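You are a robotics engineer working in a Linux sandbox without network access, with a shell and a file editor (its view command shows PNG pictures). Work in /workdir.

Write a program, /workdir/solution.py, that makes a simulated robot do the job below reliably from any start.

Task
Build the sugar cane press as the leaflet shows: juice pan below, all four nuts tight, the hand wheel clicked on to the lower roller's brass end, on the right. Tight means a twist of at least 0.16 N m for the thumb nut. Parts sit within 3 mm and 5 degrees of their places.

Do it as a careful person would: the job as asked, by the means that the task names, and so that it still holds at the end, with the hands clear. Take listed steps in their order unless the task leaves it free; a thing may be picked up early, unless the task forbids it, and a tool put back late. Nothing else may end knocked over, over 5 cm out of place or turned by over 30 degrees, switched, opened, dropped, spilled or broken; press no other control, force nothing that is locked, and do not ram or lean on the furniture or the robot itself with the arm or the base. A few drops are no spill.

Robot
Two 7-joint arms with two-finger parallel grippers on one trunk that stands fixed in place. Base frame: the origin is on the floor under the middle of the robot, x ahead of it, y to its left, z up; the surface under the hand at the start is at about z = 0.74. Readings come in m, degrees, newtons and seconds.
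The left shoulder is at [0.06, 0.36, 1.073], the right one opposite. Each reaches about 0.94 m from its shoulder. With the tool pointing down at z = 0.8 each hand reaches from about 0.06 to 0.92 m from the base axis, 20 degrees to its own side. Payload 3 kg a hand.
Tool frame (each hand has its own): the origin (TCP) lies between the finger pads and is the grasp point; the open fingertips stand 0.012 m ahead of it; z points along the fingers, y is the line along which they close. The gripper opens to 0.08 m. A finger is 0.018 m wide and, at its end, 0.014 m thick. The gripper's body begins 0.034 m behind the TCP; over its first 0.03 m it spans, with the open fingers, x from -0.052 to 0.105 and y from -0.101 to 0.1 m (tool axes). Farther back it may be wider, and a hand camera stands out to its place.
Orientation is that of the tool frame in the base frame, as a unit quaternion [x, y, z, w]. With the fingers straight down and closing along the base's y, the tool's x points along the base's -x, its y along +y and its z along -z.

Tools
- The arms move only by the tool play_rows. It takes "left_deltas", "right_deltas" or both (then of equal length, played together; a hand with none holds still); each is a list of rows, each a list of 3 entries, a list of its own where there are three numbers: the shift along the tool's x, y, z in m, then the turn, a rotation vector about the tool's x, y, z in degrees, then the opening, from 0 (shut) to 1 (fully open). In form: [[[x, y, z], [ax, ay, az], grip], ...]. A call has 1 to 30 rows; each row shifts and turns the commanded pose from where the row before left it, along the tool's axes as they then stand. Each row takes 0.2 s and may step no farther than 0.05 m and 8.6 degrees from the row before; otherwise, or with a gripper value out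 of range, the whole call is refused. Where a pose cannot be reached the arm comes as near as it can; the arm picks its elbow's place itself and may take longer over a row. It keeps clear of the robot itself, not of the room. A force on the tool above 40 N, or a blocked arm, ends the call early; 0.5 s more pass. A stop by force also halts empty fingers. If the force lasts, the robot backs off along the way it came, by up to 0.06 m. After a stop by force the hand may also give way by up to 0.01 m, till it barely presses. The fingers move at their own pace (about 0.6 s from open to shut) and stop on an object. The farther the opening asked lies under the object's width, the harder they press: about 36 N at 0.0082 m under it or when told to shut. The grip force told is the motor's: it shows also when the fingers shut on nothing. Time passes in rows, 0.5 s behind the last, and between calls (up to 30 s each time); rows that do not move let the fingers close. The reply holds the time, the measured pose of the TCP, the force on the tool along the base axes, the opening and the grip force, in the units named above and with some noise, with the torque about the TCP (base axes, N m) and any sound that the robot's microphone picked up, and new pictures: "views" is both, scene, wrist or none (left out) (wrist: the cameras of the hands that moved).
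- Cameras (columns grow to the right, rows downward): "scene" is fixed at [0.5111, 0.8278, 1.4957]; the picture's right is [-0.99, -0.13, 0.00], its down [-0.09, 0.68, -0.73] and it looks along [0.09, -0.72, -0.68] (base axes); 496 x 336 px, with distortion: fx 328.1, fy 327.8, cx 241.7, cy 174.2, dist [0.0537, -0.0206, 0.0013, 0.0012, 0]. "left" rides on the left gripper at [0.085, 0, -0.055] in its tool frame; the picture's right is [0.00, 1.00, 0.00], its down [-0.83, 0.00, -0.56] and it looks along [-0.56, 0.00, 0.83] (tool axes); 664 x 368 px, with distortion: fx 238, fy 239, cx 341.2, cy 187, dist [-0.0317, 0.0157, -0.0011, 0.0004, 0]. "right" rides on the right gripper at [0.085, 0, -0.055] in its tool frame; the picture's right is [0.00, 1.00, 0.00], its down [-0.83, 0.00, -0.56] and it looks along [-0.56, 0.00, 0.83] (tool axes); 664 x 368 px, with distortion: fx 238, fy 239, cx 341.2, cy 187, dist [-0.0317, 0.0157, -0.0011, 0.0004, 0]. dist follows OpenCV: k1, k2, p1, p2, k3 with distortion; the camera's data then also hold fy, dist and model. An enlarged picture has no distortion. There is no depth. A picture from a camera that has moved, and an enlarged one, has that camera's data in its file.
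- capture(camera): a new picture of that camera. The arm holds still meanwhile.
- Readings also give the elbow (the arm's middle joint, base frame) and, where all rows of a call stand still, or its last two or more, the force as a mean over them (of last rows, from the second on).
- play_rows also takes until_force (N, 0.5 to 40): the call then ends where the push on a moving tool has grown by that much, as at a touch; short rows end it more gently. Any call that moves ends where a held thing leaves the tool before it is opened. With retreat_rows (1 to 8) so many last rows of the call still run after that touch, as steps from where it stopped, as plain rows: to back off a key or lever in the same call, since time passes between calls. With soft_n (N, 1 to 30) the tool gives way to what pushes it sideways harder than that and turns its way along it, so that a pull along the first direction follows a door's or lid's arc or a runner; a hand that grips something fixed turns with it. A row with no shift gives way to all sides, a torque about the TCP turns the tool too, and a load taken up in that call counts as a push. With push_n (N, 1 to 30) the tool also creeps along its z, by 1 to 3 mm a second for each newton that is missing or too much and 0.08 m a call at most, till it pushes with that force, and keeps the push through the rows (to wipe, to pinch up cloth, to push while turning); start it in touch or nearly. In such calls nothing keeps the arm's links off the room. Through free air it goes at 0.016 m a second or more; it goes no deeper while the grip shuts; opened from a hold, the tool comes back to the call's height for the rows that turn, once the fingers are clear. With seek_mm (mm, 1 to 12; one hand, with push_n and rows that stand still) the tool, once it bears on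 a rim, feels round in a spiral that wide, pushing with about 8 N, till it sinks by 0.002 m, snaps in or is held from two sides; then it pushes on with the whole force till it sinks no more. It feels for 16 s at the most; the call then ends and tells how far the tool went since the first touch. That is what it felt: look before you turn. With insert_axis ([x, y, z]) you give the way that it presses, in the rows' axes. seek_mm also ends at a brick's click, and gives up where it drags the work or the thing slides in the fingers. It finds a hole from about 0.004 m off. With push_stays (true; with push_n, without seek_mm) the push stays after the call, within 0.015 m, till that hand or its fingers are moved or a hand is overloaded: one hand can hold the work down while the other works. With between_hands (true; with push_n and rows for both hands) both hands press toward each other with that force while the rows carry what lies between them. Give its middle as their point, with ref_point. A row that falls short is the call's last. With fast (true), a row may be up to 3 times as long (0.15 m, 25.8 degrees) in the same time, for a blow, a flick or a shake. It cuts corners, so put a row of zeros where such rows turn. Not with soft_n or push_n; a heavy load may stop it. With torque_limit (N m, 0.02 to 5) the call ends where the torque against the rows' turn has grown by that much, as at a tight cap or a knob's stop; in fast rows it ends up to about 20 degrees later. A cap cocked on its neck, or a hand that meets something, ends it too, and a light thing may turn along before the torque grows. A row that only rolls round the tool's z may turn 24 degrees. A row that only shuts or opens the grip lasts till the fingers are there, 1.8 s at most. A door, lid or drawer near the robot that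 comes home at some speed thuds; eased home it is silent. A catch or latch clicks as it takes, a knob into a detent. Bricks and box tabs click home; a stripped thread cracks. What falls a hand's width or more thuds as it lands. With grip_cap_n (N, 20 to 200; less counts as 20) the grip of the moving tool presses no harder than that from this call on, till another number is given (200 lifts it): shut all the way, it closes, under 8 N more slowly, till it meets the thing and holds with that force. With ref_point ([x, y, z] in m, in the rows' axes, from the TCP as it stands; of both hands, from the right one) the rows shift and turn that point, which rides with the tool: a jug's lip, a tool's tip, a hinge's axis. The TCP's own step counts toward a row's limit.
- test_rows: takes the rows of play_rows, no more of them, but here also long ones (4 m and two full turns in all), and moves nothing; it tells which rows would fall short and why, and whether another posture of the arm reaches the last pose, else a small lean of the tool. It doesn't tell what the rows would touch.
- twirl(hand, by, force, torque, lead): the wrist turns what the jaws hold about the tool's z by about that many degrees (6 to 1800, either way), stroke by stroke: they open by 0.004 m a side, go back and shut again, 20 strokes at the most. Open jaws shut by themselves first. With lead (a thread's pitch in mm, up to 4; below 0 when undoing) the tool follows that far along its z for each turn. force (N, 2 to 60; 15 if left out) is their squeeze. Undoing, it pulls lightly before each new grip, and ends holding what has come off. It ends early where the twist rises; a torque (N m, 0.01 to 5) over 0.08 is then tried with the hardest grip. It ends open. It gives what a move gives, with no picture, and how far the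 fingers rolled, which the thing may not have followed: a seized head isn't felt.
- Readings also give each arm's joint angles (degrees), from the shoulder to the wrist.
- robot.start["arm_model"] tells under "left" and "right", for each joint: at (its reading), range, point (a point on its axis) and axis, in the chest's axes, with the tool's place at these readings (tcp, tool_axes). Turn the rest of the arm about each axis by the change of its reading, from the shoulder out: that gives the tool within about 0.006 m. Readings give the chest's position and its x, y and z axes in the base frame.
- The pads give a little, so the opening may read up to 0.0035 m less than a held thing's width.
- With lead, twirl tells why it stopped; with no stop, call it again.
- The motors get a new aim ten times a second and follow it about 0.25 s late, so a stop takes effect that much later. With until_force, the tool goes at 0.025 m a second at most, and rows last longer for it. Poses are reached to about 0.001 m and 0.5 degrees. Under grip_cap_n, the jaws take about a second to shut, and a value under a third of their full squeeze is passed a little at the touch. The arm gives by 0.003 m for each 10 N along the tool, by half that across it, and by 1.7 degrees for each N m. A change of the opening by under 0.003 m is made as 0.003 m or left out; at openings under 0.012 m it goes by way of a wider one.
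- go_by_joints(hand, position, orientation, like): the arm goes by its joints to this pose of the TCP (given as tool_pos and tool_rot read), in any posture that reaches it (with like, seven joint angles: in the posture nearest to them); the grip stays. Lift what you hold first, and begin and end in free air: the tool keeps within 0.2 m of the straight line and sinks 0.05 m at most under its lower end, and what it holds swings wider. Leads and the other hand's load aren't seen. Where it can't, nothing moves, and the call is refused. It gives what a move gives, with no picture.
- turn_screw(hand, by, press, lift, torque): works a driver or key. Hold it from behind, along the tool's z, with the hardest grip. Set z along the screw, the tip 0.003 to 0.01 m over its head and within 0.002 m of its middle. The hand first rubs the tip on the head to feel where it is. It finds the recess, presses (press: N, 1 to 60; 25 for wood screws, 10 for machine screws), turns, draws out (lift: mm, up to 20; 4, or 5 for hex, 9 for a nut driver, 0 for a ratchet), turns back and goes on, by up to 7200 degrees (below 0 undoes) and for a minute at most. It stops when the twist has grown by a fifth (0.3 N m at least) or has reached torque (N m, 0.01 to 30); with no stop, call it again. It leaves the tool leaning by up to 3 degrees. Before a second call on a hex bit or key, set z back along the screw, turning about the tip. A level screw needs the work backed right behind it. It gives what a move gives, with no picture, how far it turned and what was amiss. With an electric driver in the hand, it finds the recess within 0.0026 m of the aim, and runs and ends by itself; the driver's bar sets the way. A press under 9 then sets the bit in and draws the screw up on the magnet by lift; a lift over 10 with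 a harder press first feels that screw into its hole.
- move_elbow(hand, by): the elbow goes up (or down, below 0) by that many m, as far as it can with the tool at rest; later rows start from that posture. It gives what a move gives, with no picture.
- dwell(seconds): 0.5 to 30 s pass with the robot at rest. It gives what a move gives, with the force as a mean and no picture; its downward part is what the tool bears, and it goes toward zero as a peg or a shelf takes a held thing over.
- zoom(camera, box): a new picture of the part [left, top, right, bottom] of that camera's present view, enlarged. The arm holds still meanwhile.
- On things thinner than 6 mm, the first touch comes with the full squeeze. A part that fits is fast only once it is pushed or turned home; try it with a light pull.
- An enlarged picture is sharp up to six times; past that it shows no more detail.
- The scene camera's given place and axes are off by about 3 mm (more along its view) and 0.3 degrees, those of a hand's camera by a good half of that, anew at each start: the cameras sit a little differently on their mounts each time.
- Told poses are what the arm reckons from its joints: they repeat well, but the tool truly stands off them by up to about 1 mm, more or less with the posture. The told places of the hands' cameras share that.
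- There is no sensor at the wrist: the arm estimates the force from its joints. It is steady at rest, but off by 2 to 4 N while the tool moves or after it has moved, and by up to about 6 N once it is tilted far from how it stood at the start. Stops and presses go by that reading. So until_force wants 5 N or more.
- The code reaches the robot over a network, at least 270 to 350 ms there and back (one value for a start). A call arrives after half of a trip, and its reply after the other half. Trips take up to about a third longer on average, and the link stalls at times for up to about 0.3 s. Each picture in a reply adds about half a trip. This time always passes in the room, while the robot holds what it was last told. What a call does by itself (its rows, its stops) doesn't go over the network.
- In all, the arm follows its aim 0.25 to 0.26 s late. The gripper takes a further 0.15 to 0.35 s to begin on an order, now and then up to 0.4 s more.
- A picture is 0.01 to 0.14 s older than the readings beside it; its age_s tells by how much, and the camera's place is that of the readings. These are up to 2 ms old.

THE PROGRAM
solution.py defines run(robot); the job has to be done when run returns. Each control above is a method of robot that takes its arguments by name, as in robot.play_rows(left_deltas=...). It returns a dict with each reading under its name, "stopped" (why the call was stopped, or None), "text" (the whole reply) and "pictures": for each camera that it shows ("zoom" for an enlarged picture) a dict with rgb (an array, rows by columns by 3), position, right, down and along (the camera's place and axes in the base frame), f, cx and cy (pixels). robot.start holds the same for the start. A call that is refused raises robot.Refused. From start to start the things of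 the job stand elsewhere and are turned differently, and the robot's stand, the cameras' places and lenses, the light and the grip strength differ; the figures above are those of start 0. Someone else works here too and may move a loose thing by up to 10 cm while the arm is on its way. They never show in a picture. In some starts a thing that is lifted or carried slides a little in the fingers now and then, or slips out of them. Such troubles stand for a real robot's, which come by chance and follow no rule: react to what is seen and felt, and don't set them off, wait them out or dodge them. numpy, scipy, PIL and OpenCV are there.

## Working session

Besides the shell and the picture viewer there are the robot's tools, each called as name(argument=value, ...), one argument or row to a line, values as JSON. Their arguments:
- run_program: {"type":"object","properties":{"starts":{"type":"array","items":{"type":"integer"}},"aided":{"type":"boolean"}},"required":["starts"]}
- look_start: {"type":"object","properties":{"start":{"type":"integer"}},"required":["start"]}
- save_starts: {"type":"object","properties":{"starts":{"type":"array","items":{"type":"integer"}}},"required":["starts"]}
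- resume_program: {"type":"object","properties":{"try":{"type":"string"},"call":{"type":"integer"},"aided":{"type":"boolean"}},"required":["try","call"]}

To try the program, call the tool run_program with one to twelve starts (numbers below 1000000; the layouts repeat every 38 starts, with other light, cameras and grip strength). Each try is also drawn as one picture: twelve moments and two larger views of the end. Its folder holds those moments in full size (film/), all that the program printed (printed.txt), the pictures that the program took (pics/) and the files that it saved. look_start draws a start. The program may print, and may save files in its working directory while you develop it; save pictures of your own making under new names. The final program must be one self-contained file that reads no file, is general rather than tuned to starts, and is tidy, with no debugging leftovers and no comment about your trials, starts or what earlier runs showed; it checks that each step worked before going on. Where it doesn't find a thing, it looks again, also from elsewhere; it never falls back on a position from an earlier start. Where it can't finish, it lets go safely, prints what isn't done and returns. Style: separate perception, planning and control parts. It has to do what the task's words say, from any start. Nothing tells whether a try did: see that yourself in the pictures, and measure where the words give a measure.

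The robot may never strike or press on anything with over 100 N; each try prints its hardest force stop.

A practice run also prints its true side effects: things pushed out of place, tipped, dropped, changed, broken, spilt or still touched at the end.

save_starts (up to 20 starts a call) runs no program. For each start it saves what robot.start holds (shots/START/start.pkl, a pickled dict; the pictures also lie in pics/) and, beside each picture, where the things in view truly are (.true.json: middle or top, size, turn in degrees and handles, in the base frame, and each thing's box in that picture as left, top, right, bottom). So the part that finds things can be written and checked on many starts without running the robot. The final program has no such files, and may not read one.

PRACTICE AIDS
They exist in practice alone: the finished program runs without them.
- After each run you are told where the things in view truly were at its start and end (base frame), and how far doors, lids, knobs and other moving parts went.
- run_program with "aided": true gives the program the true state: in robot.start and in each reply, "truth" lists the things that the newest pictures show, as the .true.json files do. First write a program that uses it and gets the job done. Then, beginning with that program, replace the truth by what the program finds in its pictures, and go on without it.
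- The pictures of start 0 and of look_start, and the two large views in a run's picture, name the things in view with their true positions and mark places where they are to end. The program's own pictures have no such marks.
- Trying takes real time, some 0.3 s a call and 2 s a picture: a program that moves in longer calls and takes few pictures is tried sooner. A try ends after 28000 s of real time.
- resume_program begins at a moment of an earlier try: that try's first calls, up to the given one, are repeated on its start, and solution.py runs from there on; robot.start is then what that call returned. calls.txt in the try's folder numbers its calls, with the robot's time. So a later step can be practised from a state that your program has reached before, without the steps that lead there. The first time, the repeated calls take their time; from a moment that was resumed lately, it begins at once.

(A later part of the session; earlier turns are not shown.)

```bash
cd /workdir; cat src/d_planning.py
```

```text
# ============================================================================
# Planning
# ============================================================================

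TRAVEL_MARGIN = 0.010   # room kept round the hand on its way
WORK_MARGIN = 0.003     # room kept round it where it takes or seats a part
WRIST_BEND = 14         # a straighter wrist than this swings about
GOOD_ENOUGH = 1.5       # the cost of a transfer that leaves nothing to wish for
HOVER = 0.075           # height from which a part is looked at and taken


def pointing(heading, tilt=0.0):
    """The tool pointing down. At heading 180 its camera is on the far side, and a tilt leans it back."""
    return turn(Z, heading) @ turn(Y, tilt + 180)


def lean_and_heading(pose):
    """Splits an orientation into a lean from straight down (a rotation vector) and a heading."""
    axis = np.cross(-Z, pose[:3, 2])
    lean = axis / (np.linalg.norm(axis) + 1e-12) * angle_between(-Z, pose[:3, 2])
    return lean, bearing_of(-(turn(lean, -1) @ pose)[:3, 0])


def glide(start, end, stride=0.04, sweep=8.0):
    """Poses along the straight line from start to end, two to a stride; start is left out."""
    (first_lean, first_heading), (last_lean, last_heading) = lean_and_heading(start), lean_and_heading(end)
    spin = wrap(last_heading - first_heading)
    count = 2 * int(1 + max(distance(start, end) / stride, np.hypot(spin, np.linalg.norm(last_lean - first_lean)) / sweep))
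    return [placed(turn(first_lean + (last_lean - first_lean) * part) @ pointing(first_heading + spin * part),
                   start[:3, 3] + (end[:3, 3] - start[:3, 3]) * part) for part in np.arange(1, count + 1) / count]


# ---- The arms ------------------------------------------------------------------

@dataclass
class Posture:
    joints: np.ndarray
    tool: np.ndarray
    points: np.ndarray   # a point on each joint's axis
    axes: np.ndarray


class Arm:
    """The joint model of one arm, kept clear of its limits and of a straight elbow."""

    def __init__(self, model, chest):
        self.home = np.array(model["at"])
        self.low, self.high = (np.array(model["range"]) + (8, -8)).T
        self.low[3] = 42
        self.points = carry(chest, model["point"])
        self.axes = np.array(model["axis"]) @ chest[:3, :3].T
        self.tool = shift(*model["tcp"])
        self.tool[:3, :3] = Rotation.from_matrix(np.array(model["tool_axes"]).T).as_matrix()
        self.tool = chest @ self.tool
        self.shoulder = self.points[0]

    def posture(self, joints):
        rotation, offset, points, axes = np.eye(3), np.zeros(3), [], []
        for point, axis, angle in zip(self.points, self.axes, np.radians(joints - self.home)):
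            points.append(rotation @ point + offset)
            axes.append(rotation @ axis)
            rotation = rotation @ cv2.Rodrigues(axis * angle)[0]
            offset = points[-1] - rotation @ point
        tool = shift(*offset)
        tool[:3, :3] = rotation
        return Posture(joints, tool @ self.tool, np.array(points), np.array(axes))

    def reach(self, pose, joints, rounds=8):
        """The posture near these joints that puts the tool at the pose, or None."""
        for _ in range(rounds):
            posture = self.posture(joints)
            miss = np.concatenate([pose[:3, 3] - posture.tool[:3, 3],
                                   0.3 * cv2.Rodrigues(pose[:3, :3] @ posture.tool[:3, :3].T)[0][:, 0]])
            if np.linalg.norm(miss) < 0.0006:
                return posture if np.all((joints > self.low) & (joints < self.high)) else None
            effect = np.vstack([np.cross(posture.axes, posture.tool[:3, 3] - posture.points).T, 0.3 * posture.axes.T])
            step = np.degrees(effect.T @ np.linalg.solve(effect @ effect.T + 2e-5 * np.eye(6), miss))
            joints = joints + step * min(1.0, 15 / np.abs(step).max())
            joints[3] = max(joints[3], self.low[3] - 5)
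        return None

    def may_reach(self, pose):
        """A quick test of whether the wrist would lie within the arm's length."""
        return np.linalg.norm(carry(pose, (0, 0, -FLANGE)) - self.shoulder) < 0.81

    def reach_afresh(self, pose):
        """The same from an easy posture turned toward the pose; for a leaning tool, also with the forearm rolled."""
        found, toward = [], bearing_of(pose[:3, 3] - self.shoulder)
        for swivel, roll, bend in ((0, 0, 65), (20, -100, 40), (-20, 100, 40)):
            joints = np.array([(toward - swivel) * self.axes[0, 2], 20, swivel * self.axes[0, 2], 105, roll * self.axes[0, 2], bend, -45])
            easy = self.posture(joints)
            across = (inverse(easy.tool) @ pose)[:2, :2]
            spin = np.degrees(np.arctan2(across[1, 0] - across[0, 1], across[0, 0] + across[1, 1]))
            joints[6] = np.clip(joints[6] + spin * np.sign(easy.axes[6] @ easy.tool[:3, 2]), self.low[6], self.high[6])
            found += filter(None, [self.reach(pose, joints, rounds=25)])
            if angle_between(-Z, pose[:3, 2]) < 28 or (found and found[-1].joints[5] > 20):
                break
        return min(found, key=self.strain, default=None)

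    def strain(self, posture):
        """Grows as the posture nears a joint's limit or the wrist lies straight."""
        slack = np.minimum(posture.joints - self.low, self.high - posture.joints)
        return float(np.sum(np.clip(1 - slack / 25, 0, 1)) + np.clip(1 - posture.joints[5] / 25, 0, 1.5))


# ---- What is in the way --------------------------------------------------------

def box_gap(balls, limits):
    """The least distance from the balls to any of the boxes."""
    limits = np.asarray(limits)
    outside = np.maximum(np.maximum(limits[..., 0] - balls[:, None, :3], balls[:, None, :3] - limits[..., 1]), 0)
    return (np.sqrt((outside ** 2).sum(axis=2)).min(axis=1) - balls[:, 3]).min(initial=1.0)


def rod_gap(balls, start, end, radius):
    line, offsets = np.subtract(end, start), balls[:, :3] - start
    along = np.clip(offsets @ line / (line @ line), 0, 1)
    return (np.linalg.norm(offsets - along[:, None] * line, axis=1) - balls[:, 3]).min(initial=1.0) - radius


@functools.lru_cache(maxsize=64)
def hand_shape(opening):
    """The boxes round the hand, and the corners of those round its body and round its fingers."""
    fingers = finger_boxes(opening)
    body, tips = (np.vstack([box(*limits) for limits in boxes]) for boxes in (HAND_BOXES, fingers))
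    camera = np.vstack([box(*((at - radius, at + radius) for at in end)) for *ends, radius in HAND_RODS[:1] for end in ends])
    return np.array(HAND_BOXES + fingers), np.vstack([body, camera]), tips


@dataclass
class Load:
    """A part in the fingers."""
    kind: Kind
    pose: np.ndarray   # in tool axes
    width: float       # of what the fingers close on


class Room:
    """Measures the gaps between a hand and the things, the table and the wall."""

    def __init__(self, balls, wall):
        self.balls, self.wall = balls, wall
        self.tree = cKDTree(balls[:, :3])

    def near(self, pose, centre, radius):
        """The balls round a point, in the axes of the pose."""
        return carry_balls(inverse(pose), self.balls[self.tree.query_ball_point(carry(pose, centre), radius)])

    def hand_gap(self, tool, opening):
        """The least gap round the hand; gaps over 0.03 are not told apart."""
        boxes, body, tips = hand_shape(opening)
        balls = self.near(tool, (0, 0, -0.11), 0.20)
        balls = balls[(balls[:, 2] < 0.045) & (np.abs(balls[:, 0] - 0.03) < 0.115) & (np.abs(balls[:, 1]) < 0.135)]
        body, tips = carry(tool, body), carry(tool, tips)
        gap = min(0.03, body[:, 2].min() - TABLE, (tips[:, 2].min() - TABLE) * 2.5, self.wall - body[:, 0].max())
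        return min(gap, box_gap(balls, boxes), *(rod_gap(balls, *limits) for limits in HAND_RODS)) if len(balls) else gap

    def wrist_gap(self, posture):
        elbow, wrist, flange = posture.points[3], posture.points[4], carry(posture.tool, (0, 0, -FLANGE))
        motor = 0.045 * posture.axes[5]
        rods = (wrist, flange, 0.056), (wrist - motor, wrist + motor, 0.056), (wrist, elbow, 0.075)
        balls = self.near(np.eye(4), wrist, 0.3)
        return min(*(rod_gap(balls, *limits) for limits in rods), wrist[2] - 0.08 - TABLE, self.wall - wrist[0] - 0.07)

    def part_gap(self, kind, pose):
        """The gap round the box that encloses a part; the table is left out."""
        centres, radii = kind.balls[:, :3], kind.balls[:, 3:]
        limits = np.column_stack([(centres - radii).min(axis=0), (centres + radii).max(axis=0)])
        return box_gap(self.near(pose, (0, 0, 0), np.abs(limits).max() * 1.5 + 0.03), [limits])

    def lets_see(self, tool, thing):
        """Whether nothing stands between the hand's camera and a part."""
        eye = (tool @ CAMERA)[:3, 3]
        line = (eye - thing.position) / np.linalg.norm(eye - thing.position)
        return rod_gap(self.balls, eye, thing.position + line * (0.6 * thing.kind.length + 0.015), 0.012) > 0

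    def load_gap(self, tool, load):
        pose = tool @ load.pose
        balls = carry_balls(pose, load.kind.balls)
        return min(self.part_gap(load.kind, pose), (balls[:, 2] - balls[:, 3]).min() - TABLE)


def follow(arm, room, joints, poses, opening, margin, load, least_bend):
    """The last posture of a way through the poses, or None where one is blocked or out of reach."""
    for pose in poses[::-1]:
        if room.hand_gap(pose, opening) < margin or (load and room.load_gap(pose, load) < margin):
            return None
    posture = None
    for pose in poses:
        posture = arm.reach(pose, joints)
        if (posture is None or np.abs(posture.joints - joints).max() > 20 or posture.joints[5] < least_bend
                or room.wrist_gap(posture) < margin):
            return None
        joints = posture.joints
    return posture


def routes(arm, room, joints, start, end, opening, load=None):
    """Free ways from start to end, the low and direct ones first, each as (poses, last posture).

    A way may rise first, may bow toward the shoulder and may stand the tool upright in its middle.
    """
    margin = min(TRAVEL_MARGIN, *(0.7 * room.hand_gap(pose, opening) for pose in (start, end)),
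                 *(0.7 * room.load_gap(pose, load) for pose in (start, end) if load))
    goal = arm.reach_afresh(end)
    if goal is None:
        return
    (first_lean, first_heading), (last_lean, last_heading) = lean_and_heading(start), lean_and_heading(end)
    spin = wrap(last_heading - first_heading)
    if abs(joints[6] + spin * np.sign(goal.axes[6, 2]) - goal.joints[6]) > 180:
        spin -= 360 * np.sign(spin)
    least_bend = min(WRIST_BEND, joints[5] - 3, goal.joints[5] - 3)
    rises = [0.0] + list(np.arange(max(start[2, 3], end[2, 3]), TABLE + 0.42, 0.035))
    for height, bow, kept in itertools.product(rises, (0, 0.07, 0.16), (1, 0.5, 0)):
        first, last = (moved(pose, Z * max(height - pose[2, 3], 0)) for pose in (start, end))
        corners = [start, first, last, end]
        for part in (2 / 3, 1 / 3):
            place = first[:3, 3] + (last - first)[:3, 3] * part
            inward = (arm.shoulder - place) * (1, 1, 0)
            lean = turn(first_lean + (last_lean - first_lean) * part, kept)
            corners.insert(2, placed(lean @ pointing(first_heading + spin * part), place + inward / np.linalg.norm(inward) * bow))
        legs = [glide(a, b) for a, b in zip(corners, corners[1:])]
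        rise, sink = (leg + leg[-1:] * 2 if distance(a, b) else [] for leg, a, b in ((legs[0], start, first), (legs[4], last, end)))
        poses = rise + legs[1] + legs[2] + legs[3] + [last] * 2 * bool(sink) + sink[:-2]
        posture = follow(arm, room, joints, poses, opening, margin, load, least_bend)
        if posture is not None:
            yield poses, posture


def ways_home(arm, room, posture, opening, load):
    """Free ways from a posture to the open air before the shoulder, with no spin of the tool."""
    home = placed(pointing(lean_and_heading(posture.tool)[1]), arm.shoulder + (0.42, 0, 0.02))
    return routes(arm, room, posture.joints, posture.tool, home, opening, load)


HEADINGS = (180, 150, -150, 120, -120, 90, -90, 45, -45, 0)


def viewpoints(point, span, tilts=(24, 10, 38, 0), headings=HEADINGS, above=10):
    """Tool poses from which the camera sees a point from that far, so many degrees above the picture's middle."""
    for tilt, heading in itertools.product(tilts, headings):
        tool = pointing(heading, tilt)
        camera = tool @ CAMERA @ turn(X, above)
        yield placed(tool, point - span * camera[:3, 2] - camera[:3, 3])


# ---- Ways to hold a part, and its places in the press --------------------------

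@dataclass
class Grip:
    pose: np.ndarray     # of the tool, in the part's axes
    width: float         # of what the fingers close on
    awkwardness: float
    seats: bool = True   # whether it is good for seating, or only for moving the part about
    hangs: bool = False  # whether the part has to hang straight down from it


@dataclass
class Handling:
    grips: list
    symmetries: list     # turns of the part that change nothing
    seats: list          # its places, in the frame's axes
    entry: np.ndarray    # from a seat to where the part is lined up with it
    lays: list           # poses in which it is set down to be taken again
    halfway: list = ()   # the same for a part that is being turned over
    touches: list = ()   # points over which a fingertip can drag it
    short: float = 0.0   # how far before its seat the hand may let go

    def __post_init__(self):
        self.grips.sort(key=lambda grip: grip.awkwardness)


def both_ways(*sizes):
    return sorted({sign * size for size in sizes for sign in SIDES}, key=abs)


def bearing_handling(kind, level, depth, short):
    """Fingers on the long faces. Where the studs keep the hand out, the bearing slides the last bit down them.

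    No grip lies on the middle of the notch, where a pad can wedge. A toppled bearing is stood on its end first.
    """
    height = np.ptp(kind.corners[:, 2])
    grips = [Grip(shift(along, 0, height / 2 - depth) @ pointing(180, tilt), 0.020,
                  abs(tilt) / 60 + abs(along) * 12 + 0.4 * (tilt < 0), seats=tilt > -15)   # the camera has to see the holes
             for along in both_ways(0.007, 0.020, 0.034) for tilt in both_ways(0, 12, 25, 40, 55)]
    grips += [Grip(turn(X, roll) @ shift(-0.034 * np.sign(tilt), 0, up) @ pointing(180, tilt), width, 1 + abs(tilt - 45) / 60, False)
              for roll, up, width in ((90, 0.0075, height), (-90, 0.0075, height), (180, height / 2 - depth, 0.020))
              for tilt in (45, 30, -28)]
    return Handling(grips, [UPRIGHT, turn(Z, 180)], [shift(0, side * STUD_Y, level + height / 2) for side in SIDES],
                    entry=Z * (STUD_TOP - level + 0.018), lays=kind.rests[:1],
                    halfway=resting(kind.solids, ON_END, turn(Y, -90)),
< truncated lines 294-496 >
...ol, entry * left / length), opening)
        if here < WORK_MARGIN:
            break
        gap, short = min(gap, here), left if left <= near[-1] else None
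    return short, gap


def all_round(point, lays):
    return [shift(*point) @ turn(Z, heading) @ lay for lay in lays for heading in range(0, 360, 30)]


def by_cost(options):
    return sorted(options, key=lambda option: option.cost)


class Planner:
    """Chooses the hand, the grip and, where a part can't go straight to its seat, a detour."""

    def __init__(self, arms, scene):
        self.arms, self.scene = arms, scene
        self.failed = []   # stances that went wrong

    # ---- Where a hand can be ----

    def stances(self, room, part, tool, opening, entry, most_short=0.0):
        """The hands that can come in along the entry to a tool pose."""
        lean = angle_between(-Z, tool[:3, 2])
        arms = {side: arm for side, arm in self.arms.items() if lean < 80 and arm.may_reach(tool)}
        short, gap = way_in(room, tool, opening, entry, most_short) if arms else (None, 0.0)
        for side, arm in arms.items() if short is not None else ():
            failures = sum(1 if distance(other.tool, tool) < 0.01 and swing(other.tool, tool) < 10 else 0.5
                           for other in self.failed if other.side == side and distance(other.tool, tool) < 0.05)
            inner = failures < 2 and arm.reach_afresh(moved(tool, entry * short / np.linalg.norm(entry)))
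            outer = inner and arm.reach(moved(tool, entry), inner.joints, rounds=15)
            if outer and min(room.wrist_gap(inner), room.wrist_gap(outer)) > 0.006:
                cost = max(arm.strain(inner), arm.strain(outer)) + lean / 60 + 0.005 / gap + short * 20 + 2 * failures
                yield Stance(side, cost + 2 * abs(tool[2, 1]), part, tool, short, outer)

    def table_stances(self, room, kind, parts, grip):
        tools = [part @ grip.pose for part in parts]
        slant = 0.6 if kind in (*ROLLERS, WHEEL) else 0.3   # how steeply the jaws may close
        return by_cost(stance for part, tool in zip(parts, tools) if abs(tool[2, 1]) < slant and (part[2, 2] > 0.85 or not grip.hangs)
                       for stance in self.stances(room, part, tool, grip.width + JAW_ROOM, way_up(kind, tool)))

    def takes(self, room, thing, grip):
        parts = [thing.pose @ symmetry for symmetry in HANDLING[thing.kind].symmetries]
        return self.table_stances(room, thing.kind, parts, grip)

    def seat_stances(self, room, kind, seat, grip):
        handling = HANDLING[kind]
        parts = [self.scene.frame @ seat @ symmetry for symmetry in handling.symmetries if grip.seats]
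        return by_cost(stance for part in parts for stance in self.stances(
            room, part, part @ grip.pose, grip.width + RELEASE_ROOM, handling.entry, handling.short))

    def holds(self, room, thing):
        """The grips with which a part can be taken, the handy ones first, each with its stances."""
        options = ((grip, self.takes(room, thing, grip)) for grip in HANDLING[thing.kind].grips)
        return ((grip, takes) for grip, takes in options if takes)

    # ---- Transfers ----

    def can_carry(self, room, transfer):
        """Whether the hand gets to the part, and with it to the other end, directly or by way of the open air."""
        arm, start, end = self.arms[transfer.take.side], transfer.take.posture, transfer.put.posture
        width, load = transfer.grip.width, transfer.load
        return any(ways_home(arm, room, start, width, load)) and (
            any(routes(arm, room, start.joints, start.tool, end.tool, width, load)) or any(ways_home(arm, room, end, width, load)))

    def best_transfer(self, room, thing, holds, puts_for, busy_side=None, to_beat=np.inf):
        """The easiest way to take a part and bring it to one of the stances that its grip allows, or None."""
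        best = None
        for grip, takes in holds:
            if 2 * grip.awkwardness + GOOD_ENOUGH > to_beat:
                break
            options = [Transfer(thing, grip, take, put, grip.awkwardness + take.cost + put.cost + 0.3 * (take.side != busy_side)
                                + abs(take.posture.joints[6] - put.posture.joints[6]) / 300)
                       for put in puts_for(grip) for take in takes if take.side == put.side]
            for option in by_cost(options)[:3]:
                if option.cost < to_beat and self.can_carry(room, option):
                    best, to_beat = option, option.cost
        return best

    def seating(self, things, seat, busy_side=None):
        """A transfer that takes one of the parts straight to the seat, or None."""
        best = None
        for thing in things:
            room = self.scene.room(thing)
            puts_for = functools.partial(self.seat_stances, room, thing.kind, seat)
            best = self.best_transfer(room, thing, self.holds(room, thing), puts_for, busy_side, best.cost if best else np.inf) or best
        return best and replace(best, to_seat=True)

    def seat_visit(self, kind, seat):
        """A transfer with nothing to carry, for a part that is in its seat; or None."""
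        room = self.scene.room()
        options = [Transfer(Thing(kind, put.part), grip, put, put, grip.awkwardness + put.cost, True)
                   for grip in HANDLING[kind].grips for put in self.seat_stances(room, kind, seat, grip)]
        return next(iter(by_cost(options)), None)

    def places(self, kind, lays, near, *without):
        """Groups of poses in which a part can be set down; for the wheel, its holder comes first."""
        if kind is WHEEL and kind in self.scene.stands:
            yield from ([self.scene.stands[kind] @ turn(Z, end)] for end in (0, 180))
        spots = self.scene.free_spots(np.linalg.norm(kind.balls[:, :3], axis=1).max(), 0.06, near, *without)
        yield from (all_round(point, lays) for point in itertools.islice(spots, 12 if lays else 0))

    def relays(self, thing, lays, least=0.0):
        """A few transfers that take a part to roomy places, at least that far from where it is."""
        room = self.scene.room(thing)
        holds = list(self.holds(room, thing))
        transfers = (self.best_transfer(room, thing, holds, functools.partial(self.table_stances, room, thing.kind, parts))
                     for parts in self.places(thing.kind, lays, thing.position, thing) if distance(parts[0], thing.pose) >= least)
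        return itertools.islice(filter(None, transfers), 4 if holds else 0)

    def handovers(self, thing, seat):
        """Transfers to any place, however tight, where a hand that can seat the part can take it."""
        kind, room, handling = thing.kind, self.scene.room(thing), HANDLING[thing.kind]
        holds = list(self.holds(room, thing))
        seatings = [(grip, {put.side for put in self.seat_stances(room, kind, seat, grip)}) for grip in handling.grips]
        seatings = [(grip, sides) for grip, sides in seatings if sides]
        for point in self.scene.free_spots(kind.size / 2, 0.03, thing.position, thing) if holds and seatings else ():
            parts = [part for part in all_round(point, handling.lays[:1]) if room.part_gap(kind, part) > 0.008 and any(
                take.side in sides for grip, sides in seatings for take in self.takes(room, Thing(kind, part), grip))]
            yield from filter(None, [self.best_transfer(room, thing, holds, functools.partial(self.table_stances, room, kind, parts))])

    def set_downs(self, side, load, near):
        """Stances in which a hand can get rid of what it holds."""
        handling, room = HANDLING[load.kind], self.scene.room()
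        grip = Grip(inverse(load.pose), load.width, 0)
        for lays in (handling.lays, handling.halfway, load.kind.rests[1:]):
            for parts in self.places(load.kind, lays, near):
                yield from [stance for stance in self.table_stances(room, load.kind, parts, grip) if stance.side == side][:2]

    # ---- Drags ----

    def presses(self, room, thing):
        """Ways to put the shut fingers, or one of the open ones, on top of a part: (stance, opening)."""
        top, found = carry(thing.pose, thing.kind.corners)[:, 2].max(), []
        for touch, heading, tilt, finger in itertools.product(
                HANDLING[thing.kind].touches, range(0, 360, 15), (0, 15, -15, 30, -30, 45), (0, -1, 1)):
            tool, opening = pointing(heading, tilt), 0.078 * abs(finger)
            tip = tool[:3, :3] @ (-0.009 * np.sign(tilt), finger * (opening / 2 + 0.007), 0.012)
            tool = placed(tool, carry(thing.pose, touch) * (1, 1, 0) + Z * top - tip)
            if room.hand_gap(tool, opening) > WORK_MARGIN:
                found += [(stance, opening) for stance in self.stances(room, thing.pose, tool, opening, Z * HOVER)]
        return sorted(found, key=lambda press: press[0].cost + 5 * press[1])

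    def drags(self, thing, is_goal):
        """Drags to where the part meets a test, the short ones first. A tall part is dragged only lengthwise."""
        kind, room = thing.kind, self.scene.room(thing)
        presses = self.presses(room, thing)
        margin, height = min(room.part_gap(kind, thing.pose), WORK_MARGIN), 2 * (thing.position[2] - TABLE)
        ways = [(turn(Z, bearing_of(thing.pose[:3, 0]) + angle)[:3, 0], presses) for angle in np.arange(0, 360, 7.5)
                if height * abs(np.sin(np.radians(angle))) < 0.0225]
        for length in np.arange(0.01, 0.2, 0.01):
            ways = [(way, [(press, opening) for press, opening in presses
                           if room.hand_gap(moved(press.tool, way * length), opening) > WORK_MARGIN])
                    for way, presses in ways if presses and room.part_gap(kind, moved(thing.pose, way * length)) >= margin]
            for way, presses in ways:
                spare = Thing(kind, moved(thing.pose, way * (length - 0.005)))   # the part may lag behind the finger
                if presses and self.scene.has_ground(spare.position) and is_goal(room, spare):
                    drags = (Drag(thing, press, opening, shift(*way * length)) for press, opening in presses)
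                    yield from itertools.islice((drag for drag in drags if self.can_drag(room, drag)), 1)

    def swivels(self, thing):
        """Drags that turn the wheel by the top of its rim, and its holder with it; that is done only once."""
        holder, room = self.scene.stands.get(thing.kind), self.scene.room(thing)
        if thing.kind is WHEEL and holder is not None and distance(holder, thing.pose) < 0.01 and not self.scene.holder_turned:
            motions = [holder @ turn(Z, angle) @ inverse(holder) for angle in both_ways(14, 22)]
            drags = (Drag(thing, take, grip.width + JAW_ROOM, motion) for motion in motions
                     for grip, takes in self.holds(room, thing) if grip.hangs for take in takes)
            yield from (drag for drag in drags if self.can_drag(room, drag))

    def can_drag(self, room, drag):
        press, arm, end = drag.press, self.arms[drag.press.side], drag.motion @ drag.press.tool
        poses = glide(press.outer, press.tool) + glide(press.tool, end) + glide(end, moved(end, Z * HOVER))
        return (follow(arm, room, press.posture.joints, poses, drag.opening, WORK_MARGIN, None, 5) is not None
                and any(ways_home(arm, room, press.posture, drag.opening, None)))

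    def remoteness(self, thing):
        return min(np.linalg.norm(thing.position - arm.shoulder) for arm in self.arms.values())

    # ---- Detours ----

    @staticmethod
    def after(move, test):
        """What a test gives with the part where the move would leave it."""
        thing, pose = move.thing, move.thing.pose
        thing.pose = move.motion @ pose if isinstance(move, Drag) else settled(thing.kind, move.put.part)
        outcome = test()
        thing.pose = pose
        return outcome

    def blockers(self, kind, seat):
        """The loose parts that stand in the way of taking or seating a part of this kind, fewest first."""
        loose, groups = self.scene.loose(), []
        bare = self.scene.room(*loose)
        rooms = {other: Room(other.balls(), bare.wall) for other in loose}
        for thing, grip in itertools.product(self.scene.loose(kind), HANDLING[kind].grips):
            puts = self.seat_stances(bare, kind, seat, grip)[:4]
            for take, put in itertools.product(self.takes(bare, thing, grip)[:4], puts or [None]):
                tools = [take.tool, moved(take.tool, Z * HOVER / 2)] + ([moved(put.tool, Z * put.short)] if put else [])
                group = [other for other in loose if other is not thing and (
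                    min(rooms[other].hand_gap(tool, grip.width + JAW_ROOM) for tool in tools) < WORK_MARGIN
                    or rooms[other].part_gap(kind, self.scene.frame @ seat) < 0.001)]
                direct = put and put.side == take.side
                groups.append((not direct, len(group) + (WHEEL in [other.kind for other in group]), take.cost, group))
        return list(dict.fromkeys(thing for *_, group in sorted(groups, key=lambda entry: entry[:3]) for thing in group))

    def next_move(self, kind, seat, busy_side=None):
        """The transfer to the seat; failing that, the plainest move that makes one possible; or None."""
        things, handling = self.scene.loose(kind), HANDLING[kind]

        def seats():
            return self.seating(things, seat, busy_side)

        def nears(thing):
            return seats() or any(self.after(move, seats) for move in self.relays(thing, handling.lays))

        def detours(thing):
            drags = itertools.islice(self.drags(thing, lambda room, part: any(self.holds(room, part))), 8)
            ways = [self.swivels(thing), drags, self.relays(thing, handling.halfway)]
            return itertools.chain(*ways if thing.pose[2, 2] > 0.9 else ways[::-1])

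        def moves():
            yield seats()
            yield from (move for thing in things for move in self.relays(thing, handling.lays) if self.after(move, seats))
            yield from (move for thing in things for move in detours(thing) if self.after(move, lambda: nears(thing)))
            clearings = [move for other in self.blockers(kind, seat)[:3]
                         for move in itertools.islice(self.relays(other, HANDLING[other.kind].lays, least=0.08), 2)]
            yield from (move for move in clearings if self.after(move, seats))
            yield from (move for thing in things if thing.pose[2, 2] > 0.9
                        for move in self.handovers(thing, seat) if self.after(move, seats))
            for gain, thing in itertools.product((0.08, 0.05, 0.02, 0.008), things):
                if self.remoteness(thing) > 0.85:
                    yield from self.drags(thing, lambda room, part: self.remoteness(part) < self.remoteness(thing) - gain)
            yield from clearings

        return next(filter(None, moves()), None)
```

```bash
cd /workdir; sed -n 292,498p src/d_planning.py
```

```text
                    entry=Z * (STUD_TOP - level + 0.018), lays=kind.rests[:1],
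                    halfway=resting(kind.solids, ON_END, turn(Y, -90)),
                    touches=[X * along for along in both_ways(0.019, 0.033)], short=short)


def roller_handling(kind, level, ends):
    grips = [Grip(shift(0, -side * along, height) @ pointing(side * 90, tilt), 2 * ROLLER_RADIUS,
                  abs(tilt) / 30 + along * 40 + height * 100)
             for along in (0.003, 0.02) for height in (0.002, 0.007, 0.011) for side in SIDES for tilt in both_ways(0, 18)]
    symmetries = [turn(Z, end) @ turn(Y, roll) for end in ends for roll in both_ways(0, 6, 12, 20, 27, 35)]
    return Handling(grips, symmetries, [shift(z=level)], entry=Z * (STUD_TOP - level + 0.034), lays=kind.rests[1:])


def pan_handling():
    """A pinch on an end wall or on a side wall."""
    pinch = PAN_HEIGHT / 2 - 0.008
    grips = [Grip(shift(0.001 - PAN_X, along, pinch) @ pointing(side * 90, tilt), 0.002, abs(tilt) / 60 + abs(along) * 10)
             for side in SIDES for along in both_ways(0, 0.024) for tilt in both_ways(0, 15, 30)]
    grips += [Grip(shift(along, side * (PAN_Y - 0.001), pinch) @ pointing(180, tilt), 0.002, 0.5 + abs(tilt) / 60)
              for side in SIDES for along in both_ways(0, 0.058) for tilt in both_ways(0, 20, 40)]
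    return Handling(grips, [UPRIGHT, turn(Z, 180)], [shift(z=PLATE_TOP + PAN_HEIGHT / 2)], entry=Z * 0.19, lays=PAN.rests)


def nut_handling():
    """Fingers on the head. A nut that lies on its head is turned in two steps, each let go a little before its end."""
    width = 2 * NUT_RADIUS
    grips = [Grip(shift(z=0.006 + min(abs(tilt), 10) * 0.0004) @ pointing(0, tilt), width, abs(tilt) / 3, seats=abs(tilt) <= 10)
             for tilt in both_ways(0, 5, 10, 22)]
    grips += [Grip(face @ shift(0.0045 * np.sign(tilt), 0, 0.009) @ pointing(0, tilt), width, 8, False)
              for face, tilts in ((UPRIGHT, (46, -44, 63)), (UPSIDE_DOWN, (46, -27))) for tilt in tilts]
    seats = [shift(end * STUD_X, side * STUD_Y, CLAMP_TOP + NUT_HEIGHT / 2) for end in SIDES[::-1] for side in SIDES]
    return Handling(grips, [turn(Z, angle) for angle in range(0, 360, 15)], seats, entry=Z * (STUD_TOP - CLAMP_TOP + 0.022),
                    lays=resting(NUT.solids, *(turn(Y, lean) for lean in both_ways(0, 9, 17))),
                    halfway=resting(NUT.solids, *(turn(Y, side * lean) for side in SIDES for lean in (98, 107))),
                    touches=[0 * X])


def wheel_handling():
    """The wheel is heavy, so the fingers hold its hub, their leading corners between the spokes.

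    It can also hang from the top of its rim, to be turned round in its holder.
    """
    grips = [Grip(face @ shift(y=-0.0025) @ pointing(side * 90, -side * tilt) @ shift(side * 0.009, 0, -0.012), 2 * HUB_RADIUS,
                  abs(tilt - 42) / 40 + 0.5 * (side > 0), seats=face is UPRIGHT)
             for face in (UPRIGHT, turn(Z, 180)) for side in SIDES for tilt in (30, 40, 52, 64)]
    grips += [Grip(shift(z=RIM + 0.002) @ pointing(heading, tilt), 2 * RIM_TUBE, 1 + abs(tilt) / 30, False, True)
              for heading in (0, 180) for tilt in both_ways(0, 20)]
    return Handling(grips, [turn(Y, angle) for angle in range(0, 360, 60)], [shift(0, -SHOULDER - HUB_FACE, LOWER_AXIS)],
                    entry=Z * 0.02 - Y * 0.034, lays=WHEEL.rests[1:2])


HANDLING = {
    PAN: pan_handling(),
    BOTTOM: bearing_handling(BOTTOM, PEDESTAL_TOP, 0.0045, 0.064),
    DRIVE_ROLLER: roller_handling(DRIVE_ROLLER, LOWER_AXIS, (0,)),
    SPACER: bearing_handling(SPACER, LOWER_AXIS, 0.006, 0.020),
    PLAIN_ROLLER: roller_handling(PLAIN_ROLLER, UPPER_AXIS, (0, 180)),
    CLAMP: bearing_handling(CLAMP, UPPER_AXIS, 0.004, 0.012),
    NUT: nut_handling(),
    WHEEL: wheel_handling(),
}
JAW_ROOM, RELEASE_ROOM = 0.012, 0.006


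def settled(kind, pose):
    """The rest into which a part falls from a pose that is near to one."""
    up = pose[2, :3]
    downs = [(rest, symmetry) for rest in kind.rests for symmetry in HANDLING[kind].symmetries]
    rest, symmetry = max(downs, key=lambda pair: (pair[0] @ pair[1])[2, :3] @ up - abs(TABLE + pair[0][2, 3] - pose[2, 3]))
    heading = pose @ inverse(rest @ symmetry)
    return shift(*pose[:2, 3], TABLE) @ turn(Z, bearing_of(heading[:3, 0])) @ rest


def way_up(kind, tool):
    """From a grip on a part to where the hand waits over it; over the wheel, it has to back out from under the rim."""
    back = tool[:3, 2] * (-1, -1, 0)
    return Z * 0.066 + 0.05 * back / (np.linalg.norm(back) + 1e-9) if kind is WHEEL else Z * HOVER


# ---- Choosing what to do --------------------------------------------------------

class Scene:
    """What is known of the table."""

    def __init__(self):
        self.frame = None
        self.leaflet = None
        self.things = []
        self.stands = {}                   # poses of the wheel in its holder and of the rollers in their rest
        self.holder_turned = False
        self.strangers = np.zeros((0, 4))  # balls round things that have no part in the job
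        self.ground = np.zeros((0, 3))     # middles of patches of the table top

    def loose(self, kind=None):
        return [thing for thing in self.things if not thing.seated and kind in (None, thing.kind)]

    def outlines(self, *without):
        """A group of balls for each known thing."""
        fixed = [carry_balls(pose, kind.balls) for kind, pose in ((FRAME, self.frame), (LEAFLET, self.leaflet)) if pose is not None]
        stands = [carry_balls(pose, STANDS[kind]) for kind, pose in self.stands.items()]
        return fixed + stands + [thing.balls() for thing in self.things if thing not in without]

    def room(self, *without):
        wall = np.inf if self.leaflet is None else self.leaflet[0, 3] + 0.19
        return Room(np.vstack([self.strangers] + self.outlines(*without)), wall)

    def is_on_table(self, point):
        x, y, _ = carry(inverse(self.frame), point)
        abreast = self.ground[np.abs(self.ground[:, 1] - point[1]) < 0.25, 0]
        behind_edge = point[0] > abreast.min() - GROUND_STEP / 2 if len(abreast) else x > -0.42
        return behind_edge and x < 0.28 and abs(y) < 0.8 and (abs(x) > 0.088 or abs(y) > 0.085)

    def is_backdrop(self, tool, thing):
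        """Whether the hand's camera would see a part, even a tall one, against the table."""
        eye = (tool @ CAMERA)[:3, 3]
        top = np.array([*thing.position[:2], TABLE + min(thing.kind.length, 0.085)])
        return self.is_on_table(top + (top - eye) * (top[2] - TABLE) / max(eye[2] - top[2], 0.01))

    def missing(self):
        return [kind for kind in LOOSE_KINDS if sum(thing.kind is kind for thing in self.things) < kind.count]

    def add(self, finds):
        """Takes in new finds. Of two in one place, or of too many of a kind, the surer ones stay."""
        things = [thing for thing in self.things if thing.seated]
        for thing in sorted(self.loose() + finds, key=lambda thing: -thing.sureness):
            wanted = sum(other.kind is thing.kind for other in things) < thing.kind.count
            if wanted and not any(distance(thing.pose, other.pose) < 0.45 * (thing.kind.size + other.kind.size)
                                  for other in things if not other.seated):
                things.append(thing)
        self.things = things

    def note_stands(self):
        for thing in self.loose():
            if thing.kind in STANDS and abs(thing.position[2] - TABLE - thing.kind.rests[0][2, 3]) < 0.002:
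                self.stands[thing.kind] = shift(*thing.position) @ turn(Z, bearing_of(thing.pose[:3, 1]) - 90)

    def has_ground(self, point):
        return np.linalg.norm((self.ground - point)[:, :2], axis=1).min(initial=1.0) < 2 * GROUND_STEP

    def free_spots(self, radius, spacing, near, *without):
        """Middles of free circles on the table.

        The roomy ones near a place come first, as far as they are within both arms' reach and well away from the edge.
        """
        def on_ground(points, reach):
            return cKDTree(self.ground).query_ball_point(points, reach, return_length=True) / np.pi * (GROUND_STEP / reach) ** 2

        points = self.ground[on_ground(self.ground, radius) > 0.9]
        clearance = cKDTree(self.room(*without).balls[:, :2]).query(points[:, :2])[0] - radius
        farthest = np.hypot(points[:, 0] - 0.06, np.abs(points[:, 1]) + 0.36)
        merit = (np.minimum(clearance, 0.07) - 0.05 * np.linalg.norm(points - near, axis=1)
                 - 0.2 * np.clip(farthest - 0.74, 0, 0.2) + 0.12 * on_ground(points, 0.1))
        merit[(clearance < 0.012) | (np.linalg.norm(points - self.frame[:3, 3], axis=1) < 0.15 + radius)] = -np.inf
        while merit.max(initial=-np.inf) > -np.inf:
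            point = points[np.argmax(merit)]
            merit[np.linalg.norm(points - point, axis=1) < spacing] = -np.inf
            yield point


@dataclass
class Stance:
    """A hand on a part, with a measure of how awkward that is."""
    side: str
    cost: float
    part: np.ndarray
    tool: np.ndarray
    short: float       # how far before that pose the hand has to stop
    posture: Posture   # of the arm before it goes in

    @property
    def outer(self):
        return self.posture.tool


@dataclass
class Transfer:
    """A part is taken and brought to its seat or to another place."""
    thing: Thing
    grip: Grip
    take: Stance
    put: Stance
    cost: float
    to_seat: bool = False

    @property
    def load(self):
        return Load(self.thing.kind, inverse(self.grip.pose), self.grip.width)


@dataclass
class Drag:
    """A part slides over the table under a fingertip, or the wheel is turned with its holder."""
    thing: Thing
    press: Stance
    opening: float
    motion: np.ndarray   # of hand and part, in the base frame


def way_in(room, tool, opening, entry, most_short):
    """How far before its pose the hand must stop on its way in (or None), and the least gap till there."""
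    length = np.linalg.norm(entry)
    near = np.arange(0, most_short + 0.001, 0.004)
    gap, short = 1.0, None
    for left in np.concatenate([np.linspace(near[-1], length, 5)[1:], near[::-1]]):
        here = room.hand_gap(moved(tool, entry * left / length), opening)
        if here < WORK_MARGIN:
            break
```

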